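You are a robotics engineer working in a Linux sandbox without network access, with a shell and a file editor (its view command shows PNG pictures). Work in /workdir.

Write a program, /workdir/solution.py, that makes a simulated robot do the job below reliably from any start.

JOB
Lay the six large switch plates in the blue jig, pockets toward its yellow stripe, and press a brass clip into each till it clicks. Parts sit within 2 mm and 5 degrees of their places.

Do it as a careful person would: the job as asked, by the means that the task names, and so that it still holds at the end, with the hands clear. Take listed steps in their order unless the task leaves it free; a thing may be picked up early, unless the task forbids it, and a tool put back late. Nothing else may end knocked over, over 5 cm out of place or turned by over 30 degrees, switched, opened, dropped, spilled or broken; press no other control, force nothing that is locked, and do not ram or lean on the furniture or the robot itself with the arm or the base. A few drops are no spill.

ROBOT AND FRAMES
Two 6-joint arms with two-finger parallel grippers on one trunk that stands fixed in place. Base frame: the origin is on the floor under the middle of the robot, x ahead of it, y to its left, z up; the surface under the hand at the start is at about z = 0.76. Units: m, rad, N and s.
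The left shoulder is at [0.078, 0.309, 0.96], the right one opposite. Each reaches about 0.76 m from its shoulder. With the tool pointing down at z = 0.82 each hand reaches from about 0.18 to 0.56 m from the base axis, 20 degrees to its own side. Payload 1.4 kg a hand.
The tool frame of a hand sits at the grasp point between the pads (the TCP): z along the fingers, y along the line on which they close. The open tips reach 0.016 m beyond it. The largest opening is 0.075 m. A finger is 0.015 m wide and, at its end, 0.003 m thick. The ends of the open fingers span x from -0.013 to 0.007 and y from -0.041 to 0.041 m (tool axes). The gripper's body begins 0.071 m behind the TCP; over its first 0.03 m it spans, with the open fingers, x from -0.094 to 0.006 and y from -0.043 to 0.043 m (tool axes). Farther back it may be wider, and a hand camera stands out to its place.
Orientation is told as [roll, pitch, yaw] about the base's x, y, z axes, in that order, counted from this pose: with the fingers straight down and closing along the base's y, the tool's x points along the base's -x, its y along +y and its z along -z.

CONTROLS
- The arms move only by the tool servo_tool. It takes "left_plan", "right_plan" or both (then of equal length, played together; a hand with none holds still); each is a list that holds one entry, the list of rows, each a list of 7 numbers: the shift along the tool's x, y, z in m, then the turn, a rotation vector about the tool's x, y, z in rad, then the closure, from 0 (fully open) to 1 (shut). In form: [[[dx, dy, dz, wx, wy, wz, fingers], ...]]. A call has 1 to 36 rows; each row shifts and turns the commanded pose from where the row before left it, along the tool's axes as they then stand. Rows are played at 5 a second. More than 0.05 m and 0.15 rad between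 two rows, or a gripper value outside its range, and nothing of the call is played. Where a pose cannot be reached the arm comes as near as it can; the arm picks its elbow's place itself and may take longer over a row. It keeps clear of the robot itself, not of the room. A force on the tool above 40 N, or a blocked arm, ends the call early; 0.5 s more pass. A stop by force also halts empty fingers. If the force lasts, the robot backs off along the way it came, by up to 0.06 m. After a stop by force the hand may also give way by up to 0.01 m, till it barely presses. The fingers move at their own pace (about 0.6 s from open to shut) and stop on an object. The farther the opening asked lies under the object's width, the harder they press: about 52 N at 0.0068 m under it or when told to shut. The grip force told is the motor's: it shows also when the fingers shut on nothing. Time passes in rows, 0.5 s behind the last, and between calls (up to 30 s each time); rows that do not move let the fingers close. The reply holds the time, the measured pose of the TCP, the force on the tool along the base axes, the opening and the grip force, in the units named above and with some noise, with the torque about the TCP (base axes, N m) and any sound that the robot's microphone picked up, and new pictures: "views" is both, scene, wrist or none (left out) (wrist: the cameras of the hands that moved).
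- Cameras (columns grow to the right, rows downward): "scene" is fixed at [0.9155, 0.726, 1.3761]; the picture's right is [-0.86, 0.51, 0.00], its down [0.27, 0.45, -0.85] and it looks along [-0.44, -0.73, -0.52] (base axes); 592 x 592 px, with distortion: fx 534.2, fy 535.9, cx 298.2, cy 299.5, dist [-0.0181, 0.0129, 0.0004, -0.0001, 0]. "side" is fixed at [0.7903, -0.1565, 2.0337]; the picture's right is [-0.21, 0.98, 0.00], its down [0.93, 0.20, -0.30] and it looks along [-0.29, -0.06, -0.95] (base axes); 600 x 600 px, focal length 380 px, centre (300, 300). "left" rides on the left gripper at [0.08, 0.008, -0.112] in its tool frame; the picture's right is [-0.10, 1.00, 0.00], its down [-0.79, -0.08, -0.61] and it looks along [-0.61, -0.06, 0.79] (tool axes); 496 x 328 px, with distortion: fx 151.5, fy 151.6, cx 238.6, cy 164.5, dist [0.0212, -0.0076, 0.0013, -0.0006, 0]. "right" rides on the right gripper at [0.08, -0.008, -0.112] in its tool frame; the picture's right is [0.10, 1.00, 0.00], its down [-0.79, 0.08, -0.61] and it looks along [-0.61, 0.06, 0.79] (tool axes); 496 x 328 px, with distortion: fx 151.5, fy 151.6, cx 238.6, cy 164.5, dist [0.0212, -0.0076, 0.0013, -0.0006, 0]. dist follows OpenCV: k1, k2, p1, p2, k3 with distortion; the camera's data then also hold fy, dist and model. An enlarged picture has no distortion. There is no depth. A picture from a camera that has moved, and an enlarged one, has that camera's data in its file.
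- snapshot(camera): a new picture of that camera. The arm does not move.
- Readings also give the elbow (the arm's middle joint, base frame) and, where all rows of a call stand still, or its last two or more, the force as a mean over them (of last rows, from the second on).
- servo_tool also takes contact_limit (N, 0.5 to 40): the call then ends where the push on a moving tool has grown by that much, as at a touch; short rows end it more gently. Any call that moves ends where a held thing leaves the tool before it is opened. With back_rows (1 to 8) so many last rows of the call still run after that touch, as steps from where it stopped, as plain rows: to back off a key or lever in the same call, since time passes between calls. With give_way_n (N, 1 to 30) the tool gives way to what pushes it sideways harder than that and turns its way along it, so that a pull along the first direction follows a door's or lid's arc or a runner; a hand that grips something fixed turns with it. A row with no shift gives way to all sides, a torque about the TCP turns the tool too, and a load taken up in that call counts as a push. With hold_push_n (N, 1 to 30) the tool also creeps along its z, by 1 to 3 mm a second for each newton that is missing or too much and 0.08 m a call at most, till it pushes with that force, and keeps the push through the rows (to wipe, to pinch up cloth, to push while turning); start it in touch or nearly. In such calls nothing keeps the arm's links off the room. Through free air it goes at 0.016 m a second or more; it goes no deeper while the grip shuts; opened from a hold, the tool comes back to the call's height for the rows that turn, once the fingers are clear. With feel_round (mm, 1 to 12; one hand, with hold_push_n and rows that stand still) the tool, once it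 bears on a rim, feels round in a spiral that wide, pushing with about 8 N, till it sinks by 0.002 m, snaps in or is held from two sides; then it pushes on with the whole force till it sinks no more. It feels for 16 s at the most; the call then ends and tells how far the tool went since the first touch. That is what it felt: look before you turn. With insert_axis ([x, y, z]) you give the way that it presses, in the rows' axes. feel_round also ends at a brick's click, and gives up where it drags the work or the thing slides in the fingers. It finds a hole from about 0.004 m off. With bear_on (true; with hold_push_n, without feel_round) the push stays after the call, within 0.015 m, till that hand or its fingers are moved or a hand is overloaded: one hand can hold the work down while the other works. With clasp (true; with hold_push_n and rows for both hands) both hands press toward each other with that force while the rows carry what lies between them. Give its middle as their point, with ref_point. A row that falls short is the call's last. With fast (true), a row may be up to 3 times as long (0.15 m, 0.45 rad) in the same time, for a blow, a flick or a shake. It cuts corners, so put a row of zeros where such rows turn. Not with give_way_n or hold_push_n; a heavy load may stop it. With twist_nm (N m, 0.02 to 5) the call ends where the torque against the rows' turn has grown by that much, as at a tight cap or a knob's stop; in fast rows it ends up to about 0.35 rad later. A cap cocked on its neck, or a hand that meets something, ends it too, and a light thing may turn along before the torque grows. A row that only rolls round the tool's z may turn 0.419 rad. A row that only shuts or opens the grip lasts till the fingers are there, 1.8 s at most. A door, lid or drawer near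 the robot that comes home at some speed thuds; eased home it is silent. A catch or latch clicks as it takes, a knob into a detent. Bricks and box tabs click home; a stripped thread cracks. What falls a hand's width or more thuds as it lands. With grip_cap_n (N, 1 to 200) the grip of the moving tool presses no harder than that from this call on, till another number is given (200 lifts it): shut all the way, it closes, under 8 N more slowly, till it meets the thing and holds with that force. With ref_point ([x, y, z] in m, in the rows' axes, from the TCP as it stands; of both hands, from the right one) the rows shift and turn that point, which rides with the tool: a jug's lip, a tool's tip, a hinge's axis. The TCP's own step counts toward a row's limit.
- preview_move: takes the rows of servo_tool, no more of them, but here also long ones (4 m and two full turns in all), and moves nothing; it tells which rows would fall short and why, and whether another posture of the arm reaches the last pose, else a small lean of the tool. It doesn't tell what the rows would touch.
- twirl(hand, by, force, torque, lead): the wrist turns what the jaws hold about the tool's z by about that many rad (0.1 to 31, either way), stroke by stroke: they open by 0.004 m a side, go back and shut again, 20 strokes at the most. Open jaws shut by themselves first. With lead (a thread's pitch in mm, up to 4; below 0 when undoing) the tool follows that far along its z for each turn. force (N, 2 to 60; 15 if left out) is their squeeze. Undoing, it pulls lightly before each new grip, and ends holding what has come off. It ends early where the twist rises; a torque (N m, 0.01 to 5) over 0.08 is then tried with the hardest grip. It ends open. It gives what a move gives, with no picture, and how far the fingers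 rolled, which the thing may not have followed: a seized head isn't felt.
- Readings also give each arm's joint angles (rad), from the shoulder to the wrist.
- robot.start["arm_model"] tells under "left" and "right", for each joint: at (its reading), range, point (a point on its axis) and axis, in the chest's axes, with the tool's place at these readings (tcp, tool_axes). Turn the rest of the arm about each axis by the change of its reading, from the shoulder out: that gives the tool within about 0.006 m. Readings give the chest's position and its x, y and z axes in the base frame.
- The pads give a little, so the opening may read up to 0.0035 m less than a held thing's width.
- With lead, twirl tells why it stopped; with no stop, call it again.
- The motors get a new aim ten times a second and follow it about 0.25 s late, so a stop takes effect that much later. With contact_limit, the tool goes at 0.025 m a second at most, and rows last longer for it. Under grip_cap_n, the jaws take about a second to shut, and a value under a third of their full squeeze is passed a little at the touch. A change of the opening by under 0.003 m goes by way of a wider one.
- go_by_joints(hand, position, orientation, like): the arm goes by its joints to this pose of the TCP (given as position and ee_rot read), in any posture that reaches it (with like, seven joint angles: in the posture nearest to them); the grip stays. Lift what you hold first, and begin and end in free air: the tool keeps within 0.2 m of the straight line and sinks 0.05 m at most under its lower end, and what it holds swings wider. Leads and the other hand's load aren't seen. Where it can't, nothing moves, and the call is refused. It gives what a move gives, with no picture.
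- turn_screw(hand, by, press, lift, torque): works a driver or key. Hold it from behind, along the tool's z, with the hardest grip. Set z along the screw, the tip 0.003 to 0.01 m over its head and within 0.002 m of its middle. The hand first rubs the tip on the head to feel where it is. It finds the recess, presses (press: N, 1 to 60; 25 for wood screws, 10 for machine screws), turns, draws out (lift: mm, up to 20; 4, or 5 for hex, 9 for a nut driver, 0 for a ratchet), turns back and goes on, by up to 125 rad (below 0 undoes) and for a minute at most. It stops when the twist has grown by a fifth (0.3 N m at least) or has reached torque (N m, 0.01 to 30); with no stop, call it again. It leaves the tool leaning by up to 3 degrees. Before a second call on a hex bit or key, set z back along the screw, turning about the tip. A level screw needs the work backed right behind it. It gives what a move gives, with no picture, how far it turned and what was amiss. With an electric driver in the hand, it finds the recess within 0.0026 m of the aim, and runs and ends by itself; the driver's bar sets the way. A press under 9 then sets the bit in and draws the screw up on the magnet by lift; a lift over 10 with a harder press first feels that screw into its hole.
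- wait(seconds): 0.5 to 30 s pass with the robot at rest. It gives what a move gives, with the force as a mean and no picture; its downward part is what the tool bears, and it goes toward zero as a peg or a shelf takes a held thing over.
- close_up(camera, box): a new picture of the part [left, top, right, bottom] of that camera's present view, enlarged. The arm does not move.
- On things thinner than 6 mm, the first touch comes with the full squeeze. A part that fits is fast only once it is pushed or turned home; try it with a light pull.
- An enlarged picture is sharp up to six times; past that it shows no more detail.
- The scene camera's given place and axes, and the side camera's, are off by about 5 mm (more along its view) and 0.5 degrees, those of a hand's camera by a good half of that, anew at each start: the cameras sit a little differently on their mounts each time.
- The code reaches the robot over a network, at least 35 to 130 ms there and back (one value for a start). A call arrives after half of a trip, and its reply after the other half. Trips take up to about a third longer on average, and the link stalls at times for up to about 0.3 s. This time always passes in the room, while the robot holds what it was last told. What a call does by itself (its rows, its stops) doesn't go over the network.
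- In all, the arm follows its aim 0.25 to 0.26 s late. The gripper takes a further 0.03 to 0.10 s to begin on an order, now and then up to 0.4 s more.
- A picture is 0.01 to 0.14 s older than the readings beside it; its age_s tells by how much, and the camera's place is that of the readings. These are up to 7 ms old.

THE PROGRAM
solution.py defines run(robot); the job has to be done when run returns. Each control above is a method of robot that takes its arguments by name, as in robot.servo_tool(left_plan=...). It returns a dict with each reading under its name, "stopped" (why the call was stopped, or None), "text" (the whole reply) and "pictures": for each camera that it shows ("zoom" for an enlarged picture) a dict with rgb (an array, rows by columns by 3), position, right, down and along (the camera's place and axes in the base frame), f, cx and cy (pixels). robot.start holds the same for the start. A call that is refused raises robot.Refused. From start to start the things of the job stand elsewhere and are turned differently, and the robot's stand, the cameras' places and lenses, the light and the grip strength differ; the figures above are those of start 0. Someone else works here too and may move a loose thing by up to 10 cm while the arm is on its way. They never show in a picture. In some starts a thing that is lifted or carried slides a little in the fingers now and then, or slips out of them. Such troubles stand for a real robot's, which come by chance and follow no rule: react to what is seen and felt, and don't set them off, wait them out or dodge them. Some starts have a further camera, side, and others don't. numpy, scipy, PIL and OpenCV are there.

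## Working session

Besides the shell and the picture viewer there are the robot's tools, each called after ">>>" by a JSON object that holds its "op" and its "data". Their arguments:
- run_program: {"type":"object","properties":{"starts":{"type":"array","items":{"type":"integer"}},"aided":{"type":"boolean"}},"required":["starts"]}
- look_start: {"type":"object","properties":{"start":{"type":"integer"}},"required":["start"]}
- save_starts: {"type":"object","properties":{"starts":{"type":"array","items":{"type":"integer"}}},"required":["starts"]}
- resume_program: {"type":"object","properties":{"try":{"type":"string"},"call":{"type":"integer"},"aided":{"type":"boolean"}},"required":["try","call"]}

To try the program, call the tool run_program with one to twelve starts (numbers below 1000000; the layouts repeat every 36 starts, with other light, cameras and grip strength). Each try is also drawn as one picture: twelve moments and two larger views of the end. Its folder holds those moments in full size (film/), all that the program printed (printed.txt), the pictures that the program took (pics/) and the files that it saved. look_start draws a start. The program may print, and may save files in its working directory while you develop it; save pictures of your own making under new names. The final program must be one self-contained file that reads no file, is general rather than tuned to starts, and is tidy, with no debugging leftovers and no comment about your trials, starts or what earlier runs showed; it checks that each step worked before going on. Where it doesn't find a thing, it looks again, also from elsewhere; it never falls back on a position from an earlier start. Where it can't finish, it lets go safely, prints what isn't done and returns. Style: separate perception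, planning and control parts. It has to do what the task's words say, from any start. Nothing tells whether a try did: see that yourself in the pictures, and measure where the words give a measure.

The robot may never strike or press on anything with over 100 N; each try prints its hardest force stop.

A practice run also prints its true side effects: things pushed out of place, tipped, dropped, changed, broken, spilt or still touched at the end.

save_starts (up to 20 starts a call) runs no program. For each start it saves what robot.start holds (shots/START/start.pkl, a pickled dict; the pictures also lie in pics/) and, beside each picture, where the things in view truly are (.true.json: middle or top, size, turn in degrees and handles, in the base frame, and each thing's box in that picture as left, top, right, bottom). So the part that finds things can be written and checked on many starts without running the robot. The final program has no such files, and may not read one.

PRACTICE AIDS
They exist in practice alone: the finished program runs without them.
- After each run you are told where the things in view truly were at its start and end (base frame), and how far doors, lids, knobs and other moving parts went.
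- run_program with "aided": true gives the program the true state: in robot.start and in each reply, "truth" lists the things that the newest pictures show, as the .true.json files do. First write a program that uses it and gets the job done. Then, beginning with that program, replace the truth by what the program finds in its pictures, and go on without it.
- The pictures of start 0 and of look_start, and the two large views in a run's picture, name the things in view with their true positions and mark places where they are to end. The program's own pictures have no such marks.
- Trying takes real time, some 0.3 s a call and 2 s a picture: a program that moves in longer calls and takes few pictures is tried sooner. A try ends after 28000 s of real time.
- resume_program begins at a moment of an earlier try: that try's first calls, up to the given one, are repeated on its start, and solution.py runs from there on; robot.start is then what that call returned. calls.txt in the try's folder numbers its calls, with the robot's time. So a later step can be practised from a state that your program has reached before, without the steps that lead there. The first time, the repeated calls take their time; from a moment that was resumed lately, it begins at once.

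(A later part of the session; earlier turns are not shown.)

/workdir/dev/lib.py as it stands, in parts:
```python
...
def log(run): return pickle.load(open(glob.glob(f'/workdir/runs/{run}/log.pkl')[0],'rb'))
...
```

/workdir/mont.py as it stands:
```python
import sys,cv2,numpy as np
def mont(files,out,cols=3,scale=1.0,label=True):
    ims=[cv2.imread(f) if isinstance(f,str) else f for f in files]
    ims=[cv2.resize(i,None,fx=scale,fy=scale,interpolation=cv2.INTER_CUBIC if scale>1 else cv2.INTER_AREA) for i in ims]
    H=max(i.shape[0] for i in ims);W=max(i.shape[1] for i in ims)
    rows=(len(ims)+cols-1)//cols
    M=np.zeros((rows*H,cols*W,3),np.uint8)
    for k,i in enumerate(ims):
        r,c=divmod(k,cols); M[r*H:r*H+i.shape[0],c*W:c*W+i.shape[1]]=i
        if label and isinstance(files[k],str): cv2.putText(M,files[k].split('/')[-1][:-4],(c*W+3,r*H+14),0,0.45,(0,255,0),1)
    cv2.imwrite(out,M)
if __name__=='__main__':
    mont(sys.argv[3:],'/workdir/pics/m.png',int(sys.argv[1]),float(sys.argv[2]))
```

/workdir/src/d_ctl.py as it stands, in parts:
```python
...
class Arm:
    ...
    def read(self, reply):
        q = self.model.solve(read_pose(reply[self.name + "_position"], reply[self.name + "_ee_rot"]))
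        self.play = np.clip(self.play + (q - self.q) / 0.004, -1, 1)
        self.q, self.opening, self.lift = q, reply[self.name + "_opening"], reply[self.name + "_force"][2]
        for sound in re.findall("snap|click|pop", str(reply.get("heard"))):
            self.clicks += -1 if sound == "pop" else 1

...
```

```bash
cd /workdir; sed -n 260,619p src/e_job.py; cat src/z_debug.py src/x5.py src/x6.py
```

```text
    def check(self, slot, kinds):
        """Those of some kinds that are not seen in a slot, neither from one side nor from another."""
        point = carry(self.jig @ slot_pose(slot), (0, 0, PLATE.size[2]))
        arm = self.nearest_arm(point)
        for turn, tilt in ((0.0, 0.25), (0.6, 0.1), (-0.5, 0.1)):
            picture = self.view(arm, point, 0.2, 0.05, turn=turn * arm.side, tilt=tilt) if kinds else None
            if picture:
                kinds = self.unseated(picture, slot, kinds)
        return kinds

    def push_clip(self, slot):
        """Press the clip that lies in a slot's pocket down with shut fingertips."""
        model, tool = plan_push(self.models, self.jig @ seat_pose(CLIP, slot))
        arm = self.arm_of(model)
        arm.closure = 1.0
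        self.fly(arm, plan_lift(model, plan_glide(model, tool)[0], 0.015))
        picture = arm.look(carry(self.jig @ slot_pose(slot), PLATE.corners), 0.03)
        tool = self.sight_jig(picture, self.clip_solids([slot])) @ inverse(self.jig) @ tool
        arm.approach(raised(tool, 5 * MM), 1.5 * MM)
        arm.travel(tool, step=2 * MM)
        DBG('push', slot=slot, picture=arm.look(carry(self.jig @ slot_pose(slot), PLATE.corners), 0.01), miss=(tool - arm.pose)[:3, 3])
        arm.press_home()
        arm.ease()
        arm.withdraw(3 * MM)

    def audit(self, slots=SLOTS):
        """Look at what has been seated in some slots, strike off what is not in place, and press in clips that have popped."""
        for slot in slots:
            amiss = self.check(slot, [kind for kind in self.seated if slot in self.seated[kind]])
            if amiss:
                print(f"The {amiss[0].name} of slot {slot + 1} is not in its seat.")
                self.lose(amiss[0], [(self.jig @ slot_pose(slot))[:3, 3]], askew=True)
                for kind in {amiss[0], CLIP}:
                    self.seated[kind].discard(slot)
        for slot in slots:
            if slot in self.seated[CLIP] and self.clicks < len(self.seated[CLIP]):
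                self.push_clip(slot)


class Handling:
    """The steps by which an arm makes one move."""

    CARRY_HEIGHT = {PLATE: 0.03, CLIP: 0.036}
    SEAT_SLACK = {PLATE: 1.3 * MM, CLIP: 2.2 * MM}

    # How much lower the motors tell resting fingertips to be, and how that changes with a radian of tilt.
    FLEX, FLEX_BY_TILT = 0.4 * MM, -2.7 * MM

    def __init__(self, bench, arm, move):
        self.bench, self.arm, self.move = bench, arm, move
        self.part, self.kind, self.grasp = move.part, move.part.kind, move.grasp
        self.clicks = bench.clicks
        self.held = None
        self.at_seat = False

    @property
    def clicked(self):
        return self.kind is CLIP and self.bench.clicks > self.clicks

    def hover(self):
        """Bring the open hand over the part and take a last look at it; gives the picture."""
        arm, part, grasp = self.arm, self.part, self.grasp
        arm.closure = 1 - min((grasp.width + 2 * grasp.gap) / FULL_OPENING, 1)
        hover = plan_glide(arm.model, part.foot @ grasp.hold)[0]
        self.bench.fly(arm, plan_lift(arm.model, plan_glide(arm.model, hover)[0], 5 * MM))
        arm.travel(hover, step=6 * MM)
        arm.correct(hover)
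        picture = arm.look(carry(part.pose, self.kind.corners), 0.01)
        if not part.askew:
            picture = picture.without([carry(self.bench.sight_jig(picture), JIG_TOP)])
        fit = fit_lying(picture, self.kind, part.pose, part.askew)
        DBG('hover', picture=picture, fit=fit, kind=self.kind, was=part.pose, askew=part.askew)
        if fit.score < 0.45:
            raise Setback(f"the {self.kind.name} is not under the hand")
        part.pose = fit.pose if part.askew else levelled(fit.pose, part.pose, self.kind.period)
        return picture

    def reach(self, tool, tolerance):
        """Bring the open fingers down beside the part, to within `tolerance` of the right height."""
        sideways = min(self.grasp.gap / 2, 2.5 * MM)
        if not self.arm.approach(tool, (sideways, sideways, tolerance), self.grasp.gap, 7):
            raise Setback(f"the fingers do not get down beside the {self.kind.name}")

    def feel_floor(self):
        """Rest the open fingers on the table beside the part; gives how much higher than expected that is."""
        arm, tool = self.arm, self.part.pose @ self.grasp.hold
        self.reach(tool, 3 * MM)
        arm.travel(raised(tool, -self.grasp.height - 8 * MM), step=3 * MM)
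        rise = arm.fingertips[:, 2].min() + self.FLEX + self.FLEX_BY_TILT * self.grasp.tilt - self.part.pose[2, 3]
        DBG('floor', kind=self.kind, rise=rise, z=self.part.pose[2, 3], lift=arm.lift, name=arm.name, tilt=self.grasp.tilt, tool=arm.pose)
        arm.travel(plan_glide(arm.model, tool, self.grasp.gap)[1], step=6 * MM, rest=0)
        if abs(rise) > 6 * MM:
            raise Setback(f"the {self.kind.name} does not stand free on the table")
        return rise

    def pick(self):
        """Take hold of a part that stands on the table, at a well known height."""
        arm, part = self.arm, self.part
        picture = self.hover()
        part.pose = picture.slid(part.pose, self.feel_floor())
        self.reach(part.pose @ self.grasp.hold, 0.9 * MM if self.move.slot is not None else 2 * MM)
        arm.set_opening(0, rest=3)
        self.held = squared(inverse(arm.pose) @ part.pose, self.grasp.quarter)
        DBG('grip', miss=(part.pose @ self.grasp.hold - arm.pose)[:3, 3], opening=arm.opening, width=self.grasp.width)
        if not arm.holds(self.grasp.width):
            raise Setback(f"the fingers did not close on the {self.kind.name}")

    def pick_askew(self):
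        """Take hold of a part that lies anyhow, as deep as the fingers get."""
        arm, before = self.arm, self.part.pose
        foot = self.part.foot
        self.hover()
        tool = self.part.pose @ inverse(before) @ foot @ self.grasp.hold
        self.reach(raised(tool, 7 * MM), 2 * MM)
        arm.travel(raised(tool, -1 * MM), step=2 * MM)
        arm.set_opening(0, rest=3)
        DBG('grip', miss=(tool - arm.pose)[:3, 3], opening=arm.opening, width=self.grasp.width)
        if not arm.holding:
            raise Setback(f"the fingers did not close on the {self.kind.name}")

    def bring(self, tool, foot_z):
        """Carry the held part across to over a tool pose at which its foot would be at `foot_z`."""
        arm = self.arm
        height = max(TABLE_Z + self.CARRY_HEIGHT[self.kind] - foot_z, arm.pose[2, 3] + 0.02 - tool[2, 3])
        arm.travel(*plan_carry(arm.model, arm.pose, tool, height))
        if not arm.holding:
            raise Setback(f"the {self.kind.name} has left the fingers")

    def put_down(self, tool):
        """Lower the held part until it rests on the table, and let go."""
        arm = self.arm
        self.bring(tool, TABLE_Z)
        arm.travel(raised(tool, 6 * MM), step=5 * MM, rest=0)
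        arm.travel(raised(tool, -9 * MM), step=2.5 * MM)
        DBG('putdown', z=arm.pose[2, 3] - tool[2, 3], lift=arm.lift)
        if arm.pose[2, 3] > tool[2, 3] + 7 * MM:
            self.bench.clutter.mark(tool)
            raise Setback(f"something is in the way under the {self.kind.name}")
        arm.release()

    def put_aside(self):
        """Put the held part on a free spot, to take hold of it anew."""
        arm, part = self.arm, self.part
        arm.ease()
        hold = self.grasp.hold if self.held is None else inverse(self.held)
        goal = plan_spot(arm.model, arm.pose, hold, self.bench.free_spots(self.kind),
                         upright_holds([arm.model], part.size), arm.pose[:3, 3])
        self.put_down(part.foot @ hold if goal is None else goal)

    def measure(self, thorough):
        """From one picture, find how the part lies in the fingers; gives the picture and the seat's pose."""
        bench, arm, kind = self.bench, self.arm, self.kind
        if not arm.holds(self.grasp.width):
            raise Setback(f"the {kind.name} is not square in the fingers")
        slot = carry(bench.jig @ slot_pose(self.move.slot), PLATE.corners)
        picture = arm.look(np.r_[slot, carry(arm.pose @ self.held, kind.corners)], 0.018)
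        fit = fit_held(picture, kind, arm.pose @ self.held, self.grasp.quarter, thorough)
        DBG('held', picture=picture, fit=fit, kind=kind, was=arm.pose @ self.held, tool=arm.pose)
        self.held = inverse(arm.pose) @ fit.pose
        jig = track_jig(picture, bench.jig, bench.seated[PLATE], [carry(fit.pose, kind.corners)])
        DBG('track', picture=picture, fit=jig, edges=jig_edges(bench.seated[PLATE]), was=bench.jig)
        return picture, jig.pose @ inverse(bench.jig) @ self.move.goal

    def work_in(self, way):
        """Take the held part along a way into its seat; tells whether it has gone in."""
        arm = self.arm
        arm.approach(way[0], (1.5 * MM, 1.5 * MM, 2 * MM))
        arm.travel(*way[1:], step=2.5 * MM)
        picture, seat = self.measure(thorough=False)
        part = arm.pose @ self.held
        height = part[2, 3] - seat[2, 3]
        aside = min(distance(seat, part), distance(seat, picture.slid(part, -height)))
        DBG('inserted', kind=self.kind, off=step_between(seat, part) * 1e3, aside=aside, lift=arm.lift, clicked=self.clicked, slot=self.move.slot)
        sunk = aside < self.SEAT_SLACK[self.kind] and height < self.kind.seat_depth - 1.2 * MM
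        return sunk or self.kind is PLATE and outline_fits(picture, seat)

    def insert(self):
        """Carry the held part to its seat, work it in, and let go."""
        arm, goal = self.arm, self.move.goal
        self.bring(goal @ inverse(self.held), goal[2, 3])
        self.at_seat = True
        for attempt in range(4):
            _, seat = self.measure(thorough=True)
            ways = plan_insertions(arm.model, self.kind, seat, self.held)
            if not ways:
                break
            way = ways[attempt // 2 % len(ways)]
            if self.work_in(way):
                if self.kind is PLATE:
                    return arm.release()
                if not self.clicked:
                    arm.press_home()
            if not self.clicked:
                arm.ease()
                arm.play_rows([], rest=2)
            if self.clicked:
                return arm.release()
            arm.travel(plan_lift(arm.model, arm.pose, 0.008), plan_glide(arm.model, way[0])[0], step=4 * MM)
        raise Setback(f"the {self.kind.name} does not go into its seat")

    def confirm_seated(self):
        """See that the part sits; of a clip, also that it has stayed clicked and that its plate still sits."""
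        bench, arm, kind, slot = self.bench, self.arm, self.kind, self.move.slot
        arm.closure = 0.0
        arm.travel(plan_lift(arm.model, arm.pose, 0.02))
        picture = arm.look(carry(bench.jig @ slot_pose(slot), PLATE.corners), 0.02)
        if bench.check(slot, bench.unseated(picture, slot, {PLATE, kind})):
            raise Setback(f"the {kind.name} does not sit in its seat")
        if kind is CLIP and not self.clicked:
            bench.push_clip(slot)
            if not self.clicked:
                raise Setback("the clip has popped up and does not click in again")
        bench.seated[kind].add(slot)
        if bench.clicks > len(bench.seated[CLIP]) and not bench.unseated(picture, slot, [CLIP]):
            bench.seated[CLIP].add(slot)

    def make(self):
        part = self.part
        part.failed.append((self.arm.side, self.grasp.quarter))
        if part.askew:
            self.pick_askew()
        else:
            self.pick()
        self.bench.loose.remove(part)
        if self.move.slot is None:
            self.put_down(self.move.goal)
        else:
            self.insert()
            self.confirm_seated()

    def abandon(self):
        """After a setback, put down what the hand still holds and take the hand clear."""
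        arm = self.arm
        for _ in range(3):
            if not arm.holding or self.clicked:
                break
            with suppress(Setback):
                self.put_aside()
        if arm.holding:
            arm.release()
        elif lowest_point(arm.model, arm.pose) < 0.03:
            arm.withdraw(3 * MM)


class Job:
    """Chooses the moves, and finds the parts again when one of them goes wrong."""

    def __init__(self, robot):
        self.bench = Bench(robot)
        self.confirmed = set()
        self.setbacks = 0
        self.searches = {PLATE: 0, CLIP: 0}

    def report(self, setback):
        self.setbacks += 1
        DBG('setback', text=str(setback))
        print(f"Setback: {setback}.")

    def insist(self, step):
        for _ in range(2):
            try:
                return step()
            except Setback as setback:
                self.report(setback)
        return step()

    def plan(self, kind):
        """The next move: parts that lie askew come first, since they may be in the way."""
        bench, models = self.bench, self.bench.models
        parts, spots = bench.stock(kind), bench.free_spots(kind)
        for part in parts:
            move = part.askew and plan_rescue(models, part, bench.obstacles(but=part), spots)
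            if move:
                return move
        grasps = {part: {model: plan_grasps(model, part, bench.obstacles(but=part)) for model in models}
                  for part in parts if not part.askew}
        return plan_move(models, grasps, bench.open_slots(kind), bench.jig, spots)

    def confirm(self, arm, part):
        """Look at a part again before reaching for it, closely and if need be from afar."""
        bench, place = self.bench, part.pose[:3, 3]
        askew = part.kind if part.askew or part.failed else None
        turns = np.roll((0.0, 0.5, -0.5), len(part.failed))[:2]
        if not (any(part in bench.examine(arm, place, True, askew, turn=turn, angle=20 * DEG) for turn in turns)
                or part in bench.scan(place, askew, self.setbacks)):
            bench.loose.remove(part)
            bench.lose(part.kind, [place], part.askew)
            raise Setback(f"a {part.kind.name} is no longer where it was")
        self.confirmed.add(part)

    def make(self, move):
        bench, arm, part = self.bench, self.bench.arm_of(move.model), move.part
        DBG('move', kind=part.kind, arm=arm.name, grasp=(move.grasp.quarter, move.grasp.tilt, move.grasp.ahead, move.grasp.gap), cost=move.cost, slot=move.slot, pose=part.pose, goal=move.goal, askew=part.askew)
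        handling, mishap = Handling(bench, arm, move), False
        self.confirmed.clear()
        try:
            handling.make()
        except Setback as setback:
            self.report(setback)
            mishap = True
            if arm.holding and part in bench.loose:
                bench.loose.remove(part)
            handling.abandon()
        if part not in bench.loose and (mishap or move.slot is None):
            bench.lose(part.kind, points_along(part.pose[:3, 3], arm.pose[:3, 3]), mishap or part.askew)
        if mishap and handling.at_seat:
            bench.audit([slot for slot in SLOTS if abs(slot - move.slot) <= 1])

    def advance(self, kind):
        """Take one step toward seating all parts of a kind; tells whether there was one to take."""
        bench = self.bench
        if not bench.open_slots(kind):
            return False
        if bench.leads[kind]:
            bench.search(kind, self.setbacks)
            return True
        move = self.plan(kind)
        if move is None or bench.missing(kind) > 0 and not self.searches[kind]:
            if self.searches[kind] == 4:
                return False
            self.searches[kind] += 1
            bench.search_everywhere(kind, self.searches[kind])
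        elif move.part in self.confirmed:
            self.make(move)
        else:
            self.confirm(bench.arm_of(move.model), move.part)
        return True

    def work(self):
        """Seat the plates, then the clips, until a last look at all slots changes nothing."""
        bench = self.bench
        self.insist(bench.calibrate)
        self.insist(bench.survey)
        for _ in range(200):
            try:
                if not self.advance(PLATE) and not self.advance(CLIP):
                    undone = bench.undone()
                    bench.audit()
                    if bench.undone() == undone:
                        return
            except Setback as setback:
                self.report(setback)

    def finish(self):
        """Take both hands clear, and tell what is not done."""
        for arm in self.bench.arms:
            with suppress(Setback):
                self.insist(lambda: self.bench.park(arm))
        undone = self.bench.undone()
        print("Not done: " + "; ".join(undone) + "." if undone else "All six plates are in the jig with their clips clicked in.")


def run(robot):
    job = Job(robot)
    try:
        job.work()
    except Setback as setback:
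        print(f"Giving up: {setback}.")
    finally:
        job.finish()


# ---- development harness (never part of the final file)
import pickle, traceback, time
np.set_printoptions(precision=3, suppress=True, linewidth=200)
LOG = []; LIMIT = 2800
STATE = dict(t=0.0, calls=0, truth=None)
def DBG(tag, **kw):
    e = dict(tag=tag, t=STATE['t'], call=STATE['calls'])
    for k, v in kw.items():
        if isinstance(v, Picture):
            v = dict(png=cv2.imencode('.jpg', v.rgb, [cv2.IMWRITE_JPEG_QUALITY, 97])[1], f=v.focal, centre=v.centre, pose=v.pose, hidden=cv2.imencode('.png', v.hidden)[1])
        elif isinstance(v, Fit): v = dict(vars(v))
        elif isinstance(v, Kind): v = v.name
        elif isinstance(v, np.ndarray): v = v.astype(np.float32) if v.size > 100 else v.copy()
        e[k] = v
    LOG.append(e)
class Proxy:
    def __init__(s, robot): s._r = robot; s.start = robot.start; s.Refused = robot.Refused; STATE['truth'] = robot.start.get('truth')
    def __getattr__(s, n):
        f = getattr(s._r, n)
        def g(**kw):
            if STATE['t'] > LIMIT: raise KeyError('debug time limit')
            r = f(**kw); STATE['calls'] += 1; STATE['t'] = r.get('t', STATE['t'])
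            LOG.append(dict(tag='call', n=n, t=STATE['t'], call=STATE['calls'], kw=kw, r={k: v for k, v in r.items() if k != 'pictures'}))
            return r
        return g
def guarded(body):
    def run(robot):
        t0 = time.process_time()
        try: body(Proxy(robot))
        except Exception: print(traceback.format_exc()[-900:])
        finally:
            pickle.dump(LOG, open('log.pkl', 'wb')); print('t %.0f calls %d cpu %.0f' % (STATE['t'], STATE['calls'], time.process_time() - t0))
    return run
if 'run' in globals(): run = guarded(run)

# ---- deliberate drops (development only)
import random
_bring = Handling.bring
_rng = random.Random(); _drops = []
def _dropping(self, tool, foot_z):
    arm = self.arm
    if not _drops: _rng.seed(int(abs(arm.q).sum() * 1e6)); _drops.append(None)
    if self.move.slot is not None and _drops.count(self.kind) < 2 and len(self.bench.seated[self.kind]) >= 2 and _rng.random() < 0.6:
        _drops.append(self.kind)
        way = plan_carry(arm.model, arm.pose, tool, TABLE_Z + self.CARRY_HEIGHT[self.kind] - foot_z)
        k = max(1, len(way) - _rng.randrange(0, 5))
        arm.travel(*way[:k], rest=0)
        DBG('drop', kind=self.kind, pose=arm.pose @ self.held)
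        arm.closure = 1 - (self.grasp.width + 8 * MM) / FULL_OPENING
        arm.travel(*(way[k:k + 3] or way[-1:]))
        raise Setback('dropped on purpose')
    _bring(self, tool, foot_z)
Handling.bring = _dropping

# ---- clips are let go unclicked (development only)
_insert = Handling.insert; _lazies = []
def _lazy(self):
    if self.kind is PLATE or len(_lazies) >= 2: return _insert(self)
    _lazies.append(1)
    arm, goal = self.arm, self.move.goal
    self.bring(goal @ inverse(self.held), goal[2, 3])
    self.at_seat = True
    _, seat = self.measure(thorough=True)
    way = plan_insertions(arm.model, self.kind, seat, self.held)[0]
    way = way[:2] + [raised(p, 5 * MM) for p in way[2:]]
    self.work_in(way)
    arm.play_rows([arm.model.nominal(arm.q)])
    arm.set_opening(arm.opening + 12 * MM)
    arm.withdraw(3 * MM)
Handling.insert = _lazy
```

```bash
cd /workdir; cat dev/lib.py; cat /tmp/ex.py; cat dev/show.py; ls runs | tail -20; df -h /workdir | tail -1
```

```text
import sys,pickle,glob; sys.path.insert(0,'/workdir')
from mont import mont
for p in ['a_head','b_see','c_plan','d_ctl','e_job']: exec(open(f'/workdir/src/{p}.py').read())
np.set_printoptions(precision=3,suppress=True,linewidth=200)
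def DBG(*a,**k): pass
def log(run): return pickle.load(open(glob.glob(f'/workdir/runs/{run}/log.pkl')[0],'rb'))
def pic(d):
    p=Picture(dict(rgb=cv2.imdecode(d['png'],1),f=d['f'],cx=d['centre'][0]+.5,cy=d['centre'][1]+.5),d['pose']); p.hidden=cv2.imdecode(d['hidden'],0); return p
def draw(p,items=(),k=1,text=''):
    im=cv2.resize(p.rgb[...,::-1],None,fx=k,fy=k,interpolation=cv2.INTER_CUBIC)
    cs,_=cv2.findContours(cv2.resize(p.hidden,None,fx=k,fy=k),cv2.RETR_LIST,cv2.CHAIN_APPROX_NONE); cv2.drawContours(im,cs,-1,(0,160,0),1)
    for edges,pose in items:
        mid=(edges[:,:3]+edges[:,3:6])/2; s=carry(inverse(pose),p.pose[:3,3])-mid; sh=(s*edges[:,6:9]).sum(1)>edges[:,9]*np.linalg.norm(s,axis=1)
        for a,b in p.project(carry(pose,edges[sh,:6].reshape(-1,2,3))):
            cv2.line(im,tuple((((a*.7+b*.3+.5)*k-.5)*16).astype(int)),tuple((((a*.3+b*.7+.5)*k-.5)*16).astype(int)),(0,0,255),1,cv2.LINE_AA,4)
    cv2.putText(im,text,(4,14),0,0.45,(0,0,0),3);cv2.putText(im,text,(4,14),0,0.45,(0,255,255),1)
    return im
TR=pickle.load(open('/workdir/dev/truth.pkl','rb'))
exec(open('/workdir/dev/lib.py').read())
run=sys.argv[1]; a=int(sys.argv[2]); b=int(sys.argv[3])
for e in log(run):
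    if a<=e['call']<=b:
        if e['tag']=='examine': print(e['call'],'t%.0f'%e['t'],'close' if e['close'] else 'far',e['point'][:2],e['askew'],[(f['kind'][0],*map(float,np.round(f['pose'][:3,3],3)),int(f['score'])) for f in e['fits']])
        elif e['tag'] in('setback',): print(e['call'],e['text'])
        elif e['tag']=='move': print(e['call'],'MOVE',e['kind'],e['pose'][:3,3],e['slot'])
        elif e['tag']=='floor': print(e['call'],'floor',e['rise'],e['z'])
exec(open('/workdir/dev/lib.py').read())
# usage: show.py run tags first last cols
run=sys.argv[1]; tags=sys.argv[2].split(','); a=int(sys.argv[3]); b=int(sys.argv[4]); cols=int(sys.argv[5]) if len(sys.argv)>5 else 3
ims=[]
K={'plate':PLATE,'clip':CLIP}
for e in log(run):
    if 'picture' in e and (e['tag'] in tags or tags==['all']) and a<=e['call']<=b:
        p=pic(e['picture']); items=[]; t=f"{e['call']} {e['tag']}"
        edges=e['edges'] if 'edges' in e else K[e['kind']].edges if 'kind' in e else None
        for f in ([e['fit']] if e.get('fit') else [])+list(e.get('fits',[])):
            items.append((K[f['kind']].edges if 'kind' in f else edges,f['pose'])); t+=' %.2f/%.2f'%(f['score'],f['seen'])
        ims.append(draw(p,items,1,t+' '+str(e.get('note',''))))
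print(len(ims)); mont(ims[:15],'pics/m.png',cols,1)
019_start6
019_start9
020_start10
020_start12
020_start14
020_start15
020_start16
020_start18
020_start19
020_start20
020_start21
020_start6
021_start20
021_start23
021_start24
021_start26
021_start27
021_start28
021_start29
021_start31
/dev/vda        252G  3.8G   78G   5% /
```

```bash
cd /workdir; for s in 23 24 26 28 29; do echo == $s; cat runs/021_start$s/printed.txt | cut -c1-150 | head -50; done
```

```text
== 23
Setback: dropped on purpose.
Setback: dropped on purpose.
Setback: the clip does not sit in its seat.
Setback: dropped on purpose.
Setback: the clip is not under the hand.
Setback: the clip is not under the hand.
Setback: the clip is not under the hand.
Setback: the clip is not under the hand.
Setback: the left arm stopped: out of reach.
Setback: something is in the way under the clip.
Setback: the clip is not under the hand.
Setback: the fingers do not get down beside the clip.
Setback: something is in the way under the clip.
a>
    self.insist(lambda: self.bench.park(arm))
                        ~~~~~~~~~~~~~~~^^^^^
  File "solution.py", line 1542, in park
    arm.release()
    ~~~~~~~~~~~^^
  File "solution.py", line 1441, in release
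    self.ease()
    ~~~~~~~~~^^
  File "solution.py", line 1430, in ease
    self.play_rows(between(self.aim, raised(self.model.nominal(self.q), -8 * MM), 8 * MM, 0.05))
    ~~~~~~~~~~~~~~^^^^^^^^^^^^^^^^^^^^^^^^^^^^^^^^^^^^^^^^^^^^^^^^^^^^^^^^^^^^^^^^^^^^^^^^^^^^^^
  File "solution.py", line 1381, in play_rows
    reply = self.call(self.robot.servo_tool, **{self.name + "_plan": [rows[first:first + self.MOST_ROWS]]})
  File "solution.py", line 1345, in call
    return control(**arguments)
  File "solution.py", line 2111, in g
    if STATE['t'] > LIMIT: raise KeyError('debug time limit')
                           ^^^^^^^^^^^^^^^^^^^^^^^^^^^^^^^^^^
KeyError: 'debug time limit'

t 2801 calls 813 cpu 957
== 24
Setback: the plate does not go into its seat.
Setback: dropped on purpose.
Setback: a plate is no longer where it was.
Setback: the clip has popped up and does not click in again.
Setback: something is in the way under the clip.
Setback: the fingers did not close on the clip.
Setback: a clip is no longer where it was.
Setback: a clip is no longer where it was.
Setback: the clip has popped up and does not click in again.
The plate of slot 6 is not in its seat.
Setback: a clip is no longer where it was.
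Setback: a clip is no longer where it was.
Setback: a clip is no longer where it was.
Setback: the fingers did not close on the clip.
Setback: a clip is no longer where it was.
 arm.rise(0.08)
    ~~~~~~~~^^^^^^
  File "solution.py", line 1413, in rise
    self.travel(plan_lift(self.model, self.pose, lack), rest=0)
    ~~~~~~~~~~~^^^^^^^^^^^^^^^^^^^^^^^^^^^^^^^^^^^^^^^^^^^^^^^^
  File "solution.py", line 1407, in travel
    self.follow([self.model.motors(pose) for pose in way], rest)
    ~~~~~~~~~~~^^^^^^^^^^^^^^^^^^^^^^^^^^^^^^^^^^^^^^^^^^^^^^^^^
  File "solution.py", line 1394, in follow
    self.play_rows(aims, rest)
    ~~~~~~~~~~~~~~^^^^^^^^^^^^
  File "solution.py", line 1381, in play_rows
    reply = self.call(self.robot.servo_tool, **{self.name + "_plan": [rows[first:first + self.MOST_ROWS]]})
  File "solution.py", line 1345, in call
    return control(**arguments)
  File "solution.py", line 2111, in g
    if STATE['t'] > LIMIT: raise KeyError('debug time limit')
                           ^^^^^^^^^^^^^^^^^^^^^^^^^^^^^^^^^^
KeyError: 'debug time limit'

t 2818 calls 814 cpu 1170
== 26
Setback: dropped on purpose.
Setback: dropped on purpose.
Setback: the clip has popped up and does not click in again.
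Setback: the clip is not under the hand.
Setback: the fingers do not get down beside the clip.
Setback: a clip is no longer where it was.
Setback: the clip is not under the hand.
Setback: the clip is not under the hand.
Setback: the fingers did not close on the clip.
Setback: the fingers did not close on the clip.
Setback: the fingers did not close on the clip.
Setback: a clip is no longer where it was.
Setback: a clip is no longer where it was.
Setback: the fingers did not close on the clip.
Setback: a clip is no longer where it was.
Setback: the fingers did not close on the clip.
Setback: dropped on purpose.
 arm.rise(0.08)
    ~~~~~~~~^^^^^^
  File "solution.py", line 1413, in rise
    self.travel(plan_lift(self.model, self.pose, lack), rest=0)
    ~~~~~~~~~~~^^^^^^^^^^^^^^^^^^^^^^^^^^^^^^^^^^^^^^^^^^^^^^^^
  File "solution.py", line 1407, in travel
    self.follow([self.model.motors(pose) for pose in way], rest)
    ~~~~~~~~~~~^^^^^^^^^^^^^^^^^^^^^^^^^^^^^^^^^^^^^^^^^^^^^^^^^
  File "solution.py", line 1394, in follow
    self.play_rows(aims, rest)
    ~~~~~~~~~~~~~~^^^^^^^^^^^^
  File "solution.py", line 1381, in play_rows
    reply = self.call(self.robot.servo_tool, **{self.name + "_plan": [rows[first:first + self.MOST_ROWS]]})
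  File "solution.py", line 1345, in call
    return control(**arguments)
  File "solution.py", line 2111, in g
    if STATE['t'] > LIMIT: raise KeyError('debug time limit')
                           ^^^^^^^^^^^^^^^^^^^^^^^^^^^^^^^^^^
KeyError: 'debug time limit'

t 2804 calls 767 cpu 1277
== 28
Setback: dropped on purpose.
Setback: the plate is not under the hand.
Setback: a plate is no longer where it was.
Setback: a plate is no longer where it was.
Setback: dropped on purpose.
Setback: the fingers do not get down beside the plate.
Setback: the clip does not sit in its seat.
Setback: the fingers did not close on the clip.
Setback: a clip is no longer where it was.
Setback: a clip is no longer where it was.
Setback: the clip is not under the hand.
Setback: the fingers did not close on the clip.
Setback: the clip is not under the hand.
Setback: a clip is no longer where it was.
Setback: a clip is no longer where it was.
Setback: the fingers did not close on the clip.
h.park(arm))
                        ~~~~~~~~~~~~~~~^^^^^
  File "solution.py", line 1545, in park
    arm.swing(park_joints(arm.side))
    ~~~~~~~~~^^^^^^^^^^^^^^^^^^^^^^^
  File "solution.py", line 1399, in swing
    self.follow([self.q + (q - self.q) * (i + 1) / count for i in range(count)])
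    ~~~~~~~~~~~^^^^^^^^^^^^^^^^^^^^^^^^^^^^^^^^^^^^^^^^^^^^^^^^^^^^^^^^^^^^^^^^^
  File "solution.py", line 1394, in follow
    self.play_rows(aims, rest)
    ~~~~~~~~~~~~~~^^^^^^^^^^^^
  File "solution.py", line 1381, in play_rows
    reply = self.call(self.robot.servo_tool, **{self.name + "_plan": [rows[first:first + self.MOST_ROWS]]})
  File "solution.py", line 1345, in call
    return control(**arguments)
  File "solution.py", line 2111, in g
    if STATE['t'] > LIMIT: raise KeyError('debug time limit')
                           ^^^^^^^^^^^^^^^^^^^^^^^^^^^^^^^^^^
KeyError: 'debug time limit'

t 2805 calls 689 cpu 1422
== 29
Setback: the clip does not sit in its seat.
Setback: the fingers did not close on the clip.
Setback: a clip is no longer where it was.
Setback: dropped on purpose.
Setback: the clip is not under the hand.
Setback: the fingers did not close on the clip.
Setback: a clip is no longer where it was.
Setback: the clip is not under the hand.
Setback: a clip is no longer where it was.
Setback: the fingers did not close on the clip.
Setback: a clip is no longer where it was.
Setback: the fingers did not close on the clip.
Setback: the clip is not under the hand.
Setback: a clip is no longer where it was.
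Setback: the fingers did not close on the clip.
Setback: a clip is no longer where it was.
Setback: the fingers did not close on the clip.
Setback: a clip is no longer where it was.
Setback: the clip is not under the hand.
Setback: the clip is not under the hand.
 arm.rise(0.08)
    ~~~~~~~~^^^^^^
  File "solution.py", line 1413, in rise
    self.travel(plan_lift(self.model, self.pose, lack), rest=0)
    ~~~~~~~~~~~^^^^^^^^^^^^^^^^^^^^^^^^^^^^^^^^^^^^^^^^^^^^^^^^
  File "solution.py", line 1407, in travel
    self.follow([self.model.motors(pose) for pose in way], rest)
    ~~~~~~~~~~~^^^^^^^^^^^^^^^^^^^^^^^^^^^^^^^^^^^^^^^^^^^^^^^^^
  File "solution.py", line 1394, in follow
    self.play_rows(aims, rest)
    ~~~~~~~~~~~~~~^^^^^^^^^^^^
  File "solution.py", line 1381, in play_rows
    reply = self.call(self.robot.servo_tool, **{self.name + "_plan": [rows[first:first + self.MOST_ROWS]]})
  File "solution.py", line 1345, in call
    return control(**arguments)
  File "solution.py", line 2111, in g
    if STATE['t'] > LIMIT: raise KeyError('debug time limit')
                           ^^^^^^^^^^^^^^^^^^^^^^^^^^^^^^^^^^
KeyError: 'debug time limit'

t 2803 calls 705 cpu 1401
```

```bash
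cd /workdir; python3 /tmp/ex.py 021_start29 300 720 | cut -c1-170 | grep -v "^[0-9]* floor" | head -90
```

```text
305 t722 close [0.464 0.331] None [('c', 0.512, 0.327, 0.758, 0), ('c', 0.465, 0.331, 0.759, 0)]
305 MOVE clip [0.465 0.331 0.759] 4
341 t791 close [0.462 0.415] None [('c', 0.463, 0.414, 0.76, 0)]
341 MOVE clip [0.463 0.414 0.76 ] 5
366 the clip does not sit in its seat
372 t847 far [0.395 0.191] clip [('c', 0.41, 0.209, 0.769, 1), ('c', 0.41, 0.209, 0.769, 1)]
374 t880 close [0.41  0.209] clip [('c', 0.402, 0.212, 0.774, 1)]
374 MOVE clip [0.402 0.212 0.774] None
389 t937 far [0.38  0.281] clip [('c', 0.387, 0.279, 0.776, 1)]
391 t949 close [0.387 0.279] clip [('c', 0.404, 0.279, 0.766, 1)]
393 t959 close [0.387 0.279] clip [('c', 0.393, 0.28, 0.771, 1)]
393 MOVE clip [0.393 0.28  0.771] None
401 the fingers did not close on the clip
404 t1001 close [0.404 0.279] clip [('c', 0.412, 0.279, 0.76, 0)]
406 t1005 close [0.397 0.275] clip [('c', 0.414, 0.28, 0.76, 0)]
408 t1008 close [0.397 0.275] clip [('c', 0.413, 0.279, 0.76, 0)]
410 t1011 far [0.397 0.275] clip [('c', 0.512, 0.328, 0.759, 0), ('c', 0.412, 0.28, 0.76, 0)]
410 a clip is no longer where it was
412 t1015 far [0.397 0.275] clip [('c', 0.413, 0.279, 0.76, 0)]
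412 MOVE clip [0.413 0.279 0.76 ] 5
435 t1087 close [0.528 0.392] None [('c', 0.511, 0.329, 0.759, 0), ('c', 0.528, 0.391, 0.759, 0)]
437 t1092 close [0.511 0.329] None [('c', 0.513, 0.328, 0.759, 0), ('c', 0.53, 0.39, 0.76, 0)]
437 MOVE clip [0.53 0.39 0.76] 3
447 dropped on purpose
449 t1121 far [0.398 0.123] clip [('c', 0.397, 0.125, 0.776, 1)]
451 t1149 close [0.397 0.125] clip [('c', 0.397, 0.124, 0.779, 1)]
451 MOVE clip [0.397 0.124 0.779] None
466 t1206 far [0.464 0.09 ] clip [('c', 0.473, 0.081, 0.776, 1), ('c', 0.473, 0.081, 0.776, 1)]
468 t1240 close [0.473 0.081] clip [('c', 0.477, 0.081, 0.784, 1)]
468 MOVE clip [0.477 0.081 0.784] None
472 the clip is not under the hand
475 t1284 close [0.477 0.081] clip [('c', 0.477, 0.075, 0.776, 1)]
475 MOVE clip [0.477 0.075 0.776] None
481 the fingers did not close on the clip
485 t1330 close [0.471 0.083] clip [('c', 0.477, 0.069, 0.78, 1)]
487 t1344 close [0.471 0.083] clip [('c', 0.481, 0.077, 0.78, 1)]
489 t1366 close [0.477 0.069] clip [('c', 0.475, 0.079, 0.783, 1)]
491 t1393 close [0.477 0.069] clip [('c', 0.48, 0.073, 0.774, 1)]
493 t1412 far [0.477 0.069] clip [('c', 0.479, 0.069, 0.767, 1)]
493 a clip is no longer where it was
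495 t1431 far [0.477 0.069] clip [('c', 0.483, 0.069, 0.769, 1)]
495 MOVE clip [0.483 0.069 0.769] None
515 t1515 far [0.506 0.031] clip [('c', 0.532, 0.05, 0.773, 1)]
517 t1536 close [0.532 0.05 ] clip [('c', 0.522, 0.059, 0.778, 1)]
519 t1556 close [0.532 0.05 ] clip [('c', 0.521, 0.049, 0.783, 1)]
519 MOVE clip [0.521 0.049 0.783] None
525 the clip is not under the hand
531 t1609 close [0.522 0.059] clip [('c', 0.527, 0.059, 0.77, 1)]
533 t1632 close [0.522 0.059] clip [('c', 0.53, 0.051, 0.776, 1)]
535 t1647 far [0.522 0.059] clip [('c', 0.528, 0.06, 0.772, 1)]
535 a clip is no longer where it was
537 t1660 far [0.522 0.059] clip [('c', 0.524, 0.059, 0.772, 1)]
539 t1673 close [0.524 0.059] clip [('c', 0.521, 0.066, 0.776, 1)]
539 MOVE clip [0.521 0.066 0.776] None
546 the fingers did not close on the clip
550 t1707 close [0.517 0.063] clip [('c', 0.528, 0.051, 0.777, 1)]
552 t1731 close [0.517 0.063] clip [('c', 0.528, 0.059, 0.767, 1)]
554 t1745 far [0.517 0.063] clip [('c', 0.53, 0.051, 0.775, 1)]
554 a clip is no longer where it was
556 t1777 far [0.517 0.063] clip [('c', 0.527, 0.06, 0.773, 1)]
558 t1795 close [0.527 0.06 ] clip [('c', 0.525, 0.058, 0.772, 1)]
558 MOVE clip [0.525 0.058 0.772] None
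576 t1849 far [ 0.466 -0.011] clip [('c', 0.474, 0.006, 0.768, 1)]
578 t1882 close [0.474 0.006] clip [('c', 0.469, -0.006, 0.78, 1), ('c', 0.477, -0.003, 0.774, 1)]
578 MOVE clip [ 0.477 -0.003  0.774] None
585 the fingers did not close on the clip
592 t1949 close [ 0.469 -0.006] clip [('c', 0.477, 0.001, 0.772, 1)]
594 t1981 close [ 0.469 -0.006] clip [('c', 0.478, -0.004, 0.774, 1), ('c', 0.463, -0.004, 0.778, 1)]
594 MOVE clip [ 0.463 -0.004  0.778] None
597 the clip is not under the hand
599 t2023 close [ 0.478 -0.004] clip [('c', 0.474, 0.009, 0.772, 1)]
601 t2034 close [ 0.478 -0.004] clip [('c', 0.471, 0.006, 0.779, 1)]
606 t2082 far [ 0.478 -0.004] clip [('c', 0.475, 0.006, 0.765, 1)]
611 t2114 close [0.471 0.006] clip [('c', 0.475, 0.007, 0.765, 1)]
613 t2146 close [0.471 0.006] clip [('c', 0.474, 0.0, 0.774, 1)]
615 t2178 far [0.471 0.006] clip [('c', 0.473, 0.003, 0.777, 1)]
615 a clip is no longer where it was
617 t2206 far [0.471 0.006] clip [('c', 0.474, 0.004, 0.779, 1)]
617 MOVE clip [0.474 0.004 0.779] None
625 the fingers did not close on the clip
632 t2266 close [ 0.463 -0.004] clip [('c', 0.472, 0.016, 0.77, 1)]
634 t2280 close [ 0.463 -0.004] clip [('c', 0.473, 0.015, 0.766, 1)]
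638 t2326 far [ 0.463 -0.004] clip [('c', 0.472, 0.013, 0.766, 1)]
638 a clip is no longer where it was
640 t2358 far [ 0.463 -0.004] clip [('c', 0.474, -0.001, 0.771, 1)]
645 t2395 close [0.472 0.013] clip [('c', 0.472, 0.01, 0.775, 1)]
647 t2425 close [0.472 0.013] clip [('c', 0.475, 0.015, 0.772, 1), ('c', 0.461, 0.01, 0.779, 1)]
647 MOVE clip [0.461 0.01  0.779] None
653 the fingers did not close on the clip
656 t2471 close [0.462 0.019] clip [('c', 0.47, 0.017, 0.782, 1)]
```

```bash
cd /workdir; python3 dev/show.py 021_start29 examine,hover 449 560 5
```

```text
30
```

View /workdir/pics/m.png

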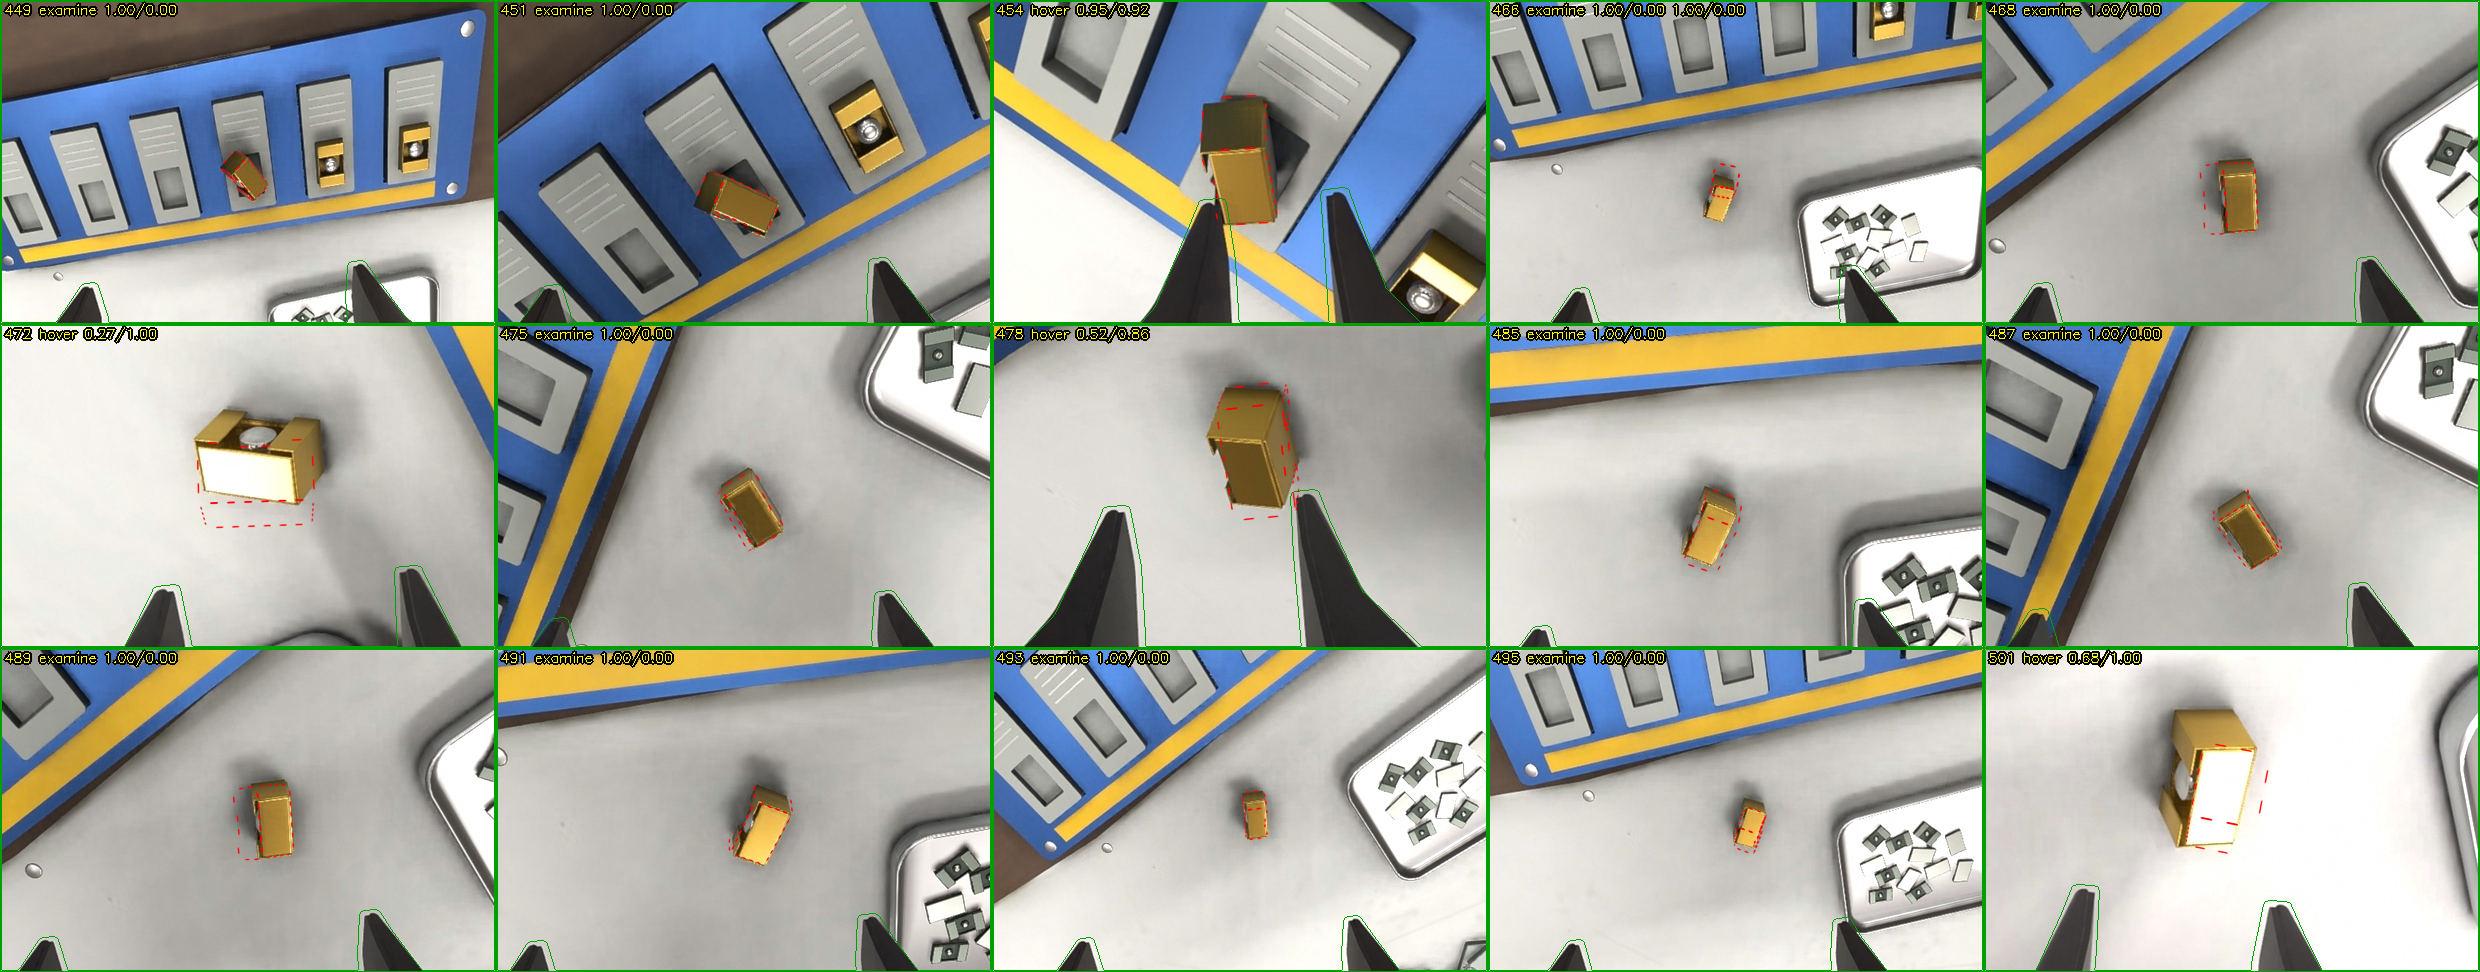

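```bash
cd /workdir; cp -r src src_v6; cat dev/ed.py; cat dev/det4.py; cat mont.py; for s in 20 23 24 26 27 28 29 31; do python3 - <<E
exec(open('/workdir/dev/lib.py').read())
L=log('021_start$s')
import collections
print($s, collections.Counter((e['tag'],str(e.get('askew')),e.get('kind')) for e in L if e['tag'] in('examine','hover') and e.get('askew')))
E
done
```

```text
import re
def sub(f,a,b,n=1):
    p=f'/workdir/src/{f}.py'; s=open(p).read(); assert s.count(a)>=1,(f,a[:60]); assert n==0 or s.count(a)==n,(f,a[:60],s.count(a)); open(p,'w').write(s.replace(a,b))
def fn(f,name,new,cls=False):
    p=f'/workdir/src/{f}.py'; s=open(p).read()
    m=re.search(r'^( *)(def|class) '+name+r'\b.*\n(?:\1 .*\n|\n(?=\n*\1 ))*',s,re.M); assert m,name
    e=m.end()
    if not new: e+=len(re.match(r'\n*',s[e:]).group())
    open(p,'w').write(s[:m.start()]+(new.strip('\n')+'\n' if new else '')+s[e:])
exec(open('/workdir/dev/lib.py').read())
# detection over survey and confirm pictures; truth from layout (before anything of that kind moved)
import time,multiprocessing as mp
cv2.setNumThreads(1)
JT=pickle.load(open('dev/jigtrue.pkl','rb')); KIND={'plate':(PLATE,'large'),'clip':(CLIP,'brass')}[sys.argv[1]]
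def one(run):
    kind,nm=KIND; L=log(run); s=int(run.split('start')[1])%36; J=[e for e in L if e['tag']=='cal'][0]['jig']
    W=J@inverse(make_pose((*JT[s],0.772))); tr=[W@make_pose((*t['centre'][:2],0.76),rot_z(t['yaw']*DEG)) for t in TR[s] if nm in t['name']]
    R=[]; last=[]; moved=False
    for e in L:
        if e['tag']=='move': moved=True
        if e['tag']=='grip': pass
        if e['tag']!='examine': continue
        if moved and (e['picture']['pose'][2,3]>1.0 or any(np.linalg.norm(e['point']-q)<0.003 for q in last) or min(distance(k,make_pose(e['point'])) for k in tr)>0.012): continue
        last.append(e['point']); p=pic(e['picture']); t0=time.time()
        F=[f for f in find_parts(p,kind,e["point"][:2],0.05 if moved else 0.14,track_jig(p,J,e.get("seated",{}).get("plate",())).pose,(),False) if (abs(carry(inverse(J),f.pose[:3,3])[:2])>JIG_SIZE[:2]/2).any()]; dt=time.time()-t0
        hit=set()
        def crop(pose,txt,ov):
            c=p.project(carry(pose,[(0,0,.006)]))[0]; k=160/(p.scale(pose)*(45 if kind is CLIP else 90))
            im=cv2.getRectSubPix(draw(p,[(kind.edges,pose)]*ov,k),(160,160),tuple(map(float,c*k))); cv2.putText(im,txt,(2,12),0,.4,(0,0,255)); return im
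        for f in F:
            i=min(range(6),key=lambda i:distance(tr[i],f.pose)); ok=distance(tr[i],f.pose)<0.013 and abs(wrapped(yaw_of(f.pose)-yaw_of(tr[i]),kind.period))<0.15
            if ok: hit.add(i)
            if ok or not moved: R.append(('tp' if ok else 'fp',f.score,crop(f.pose,f"{run[9:]} {e['call']} {'' if ok else 'FP'}{f.score:.2f}",1),dt))
        for i,k in enumerate(tr):
            px=p.project(carry(k,kind.corners)); vis=(px>4).all() and (px<(492,324)).all() and not p.sample(p.hidden,px[None]).any() and abs(k[:2,3]-e['point'][:2]).max()<(0.012 if moved else 0.13)
            if vis and i not in hit: R.append(('miss',0,crop(k,f"{run[9:]} {e['call']} miss",0),dt))
    return R
with mp.Pool(2) as P: R=sum(P.map(one,sys.argv[2:]),[])
tp=sorted([r for r in R if r[0]=='tp'],key=lambda r:r[1]); fp=sorted([r for r in R if r[0]=='fp'],key=lambda r:-r[1]); ms=[r for r in R if r[0]=='miss']
print('tp',len(tp),np.percentile([r[1] for r in tp],[0,1,5,50]),'fp',len(fp),[round(float(r[1]),2) for r in fp[:12]],'miss',len(ms),'time',np.mean([r[3] for r in R]))
mont([r[2] for r in tp[:10]+fp[:10]+ms[:20]],'pics/m.png',10,1)
import sys,cv2,numpy as np
def mont(files,out,cols=3,scale=1.0,label=True):
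    ims=[cv2.imread(f) if isinstance(f,str) else f for f in files]
    ims=[cv2.resize(i,None,fx=scale,fy=scale,interpolation=cv2.INTER_CUBIC if scale>1 else cv2.INTER_AREA) for i in ims]
    H=max(i.shape[0] for i in ims);W=max(i.shape[1] for i in ims)
    rows=(len(ims)+cols-1)//cols
    M=np.zeros((rows*H,cols*W,3),np.uint8)
    for k,i in enumerate(ims):
        r,c=divmod(k,cols); M[r*H:r*H+i.shape[0],c*W:c*W+i.shape[1]]=i
        if label and isinstance(files[k],str): cv2.putText(M,files[k].split('/')[-1][:-4],(c*W+3,r*H+14),0,0.45,(0,255,0),1)
    cv2.imwrite(out,M)
if __name__=='__main__':
    mont(sys.argv[3:],'/workdir/pics/m.png',int(sys.argv[1]),float(sys.argv[2]))
20 Counter({('examine', 'plate', None): 56, ('examine', 'clip', None): 15, ('hover', 'True', 'clip'): 3, ('hover', 'True', 'plate'): 2})
23 Counter({('examine', 'clip', None): 32, ('hover', 'True', 'clip'): 19, ('examine', 'plate', None): 9, ('hover', 'True', 'plate'): 2})
24 Counter({('examine', 'clip', None): 50, ('hover', 'True', 'clip'): 9, ('examine', 'plate', None): 6})
26 Counter({('examine', 'clip', None): 50, ('hover', 'True', 'clip'): 18, ('examine', 'plate', None): 6, ('hover', 'True', 'plate'): 2})
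27 Counter({('examine', 'plate', None): 7, ('examine', 'clip', None): 6, ('hover', 'True', 'clip'): 2, ('hover', 'True', 'plate'): 1})
28 Counter({('examine', 'plate', None): 69, ('examine', 'clip', None): 32, ('hover', 'True', 'clip'): 7, ('hover', 'True', 'plate'): 2})
29 Counter({('examine', 'clip', None): 63, ('hover', 'True', 'clip'): 16})
31 Counter({('examine', 'clip', None): 10, ('examine', 'plate', None): 8, ('hover', 'True', 'plate'): 2, ('hover', 'True', 'clip'): 2})
```

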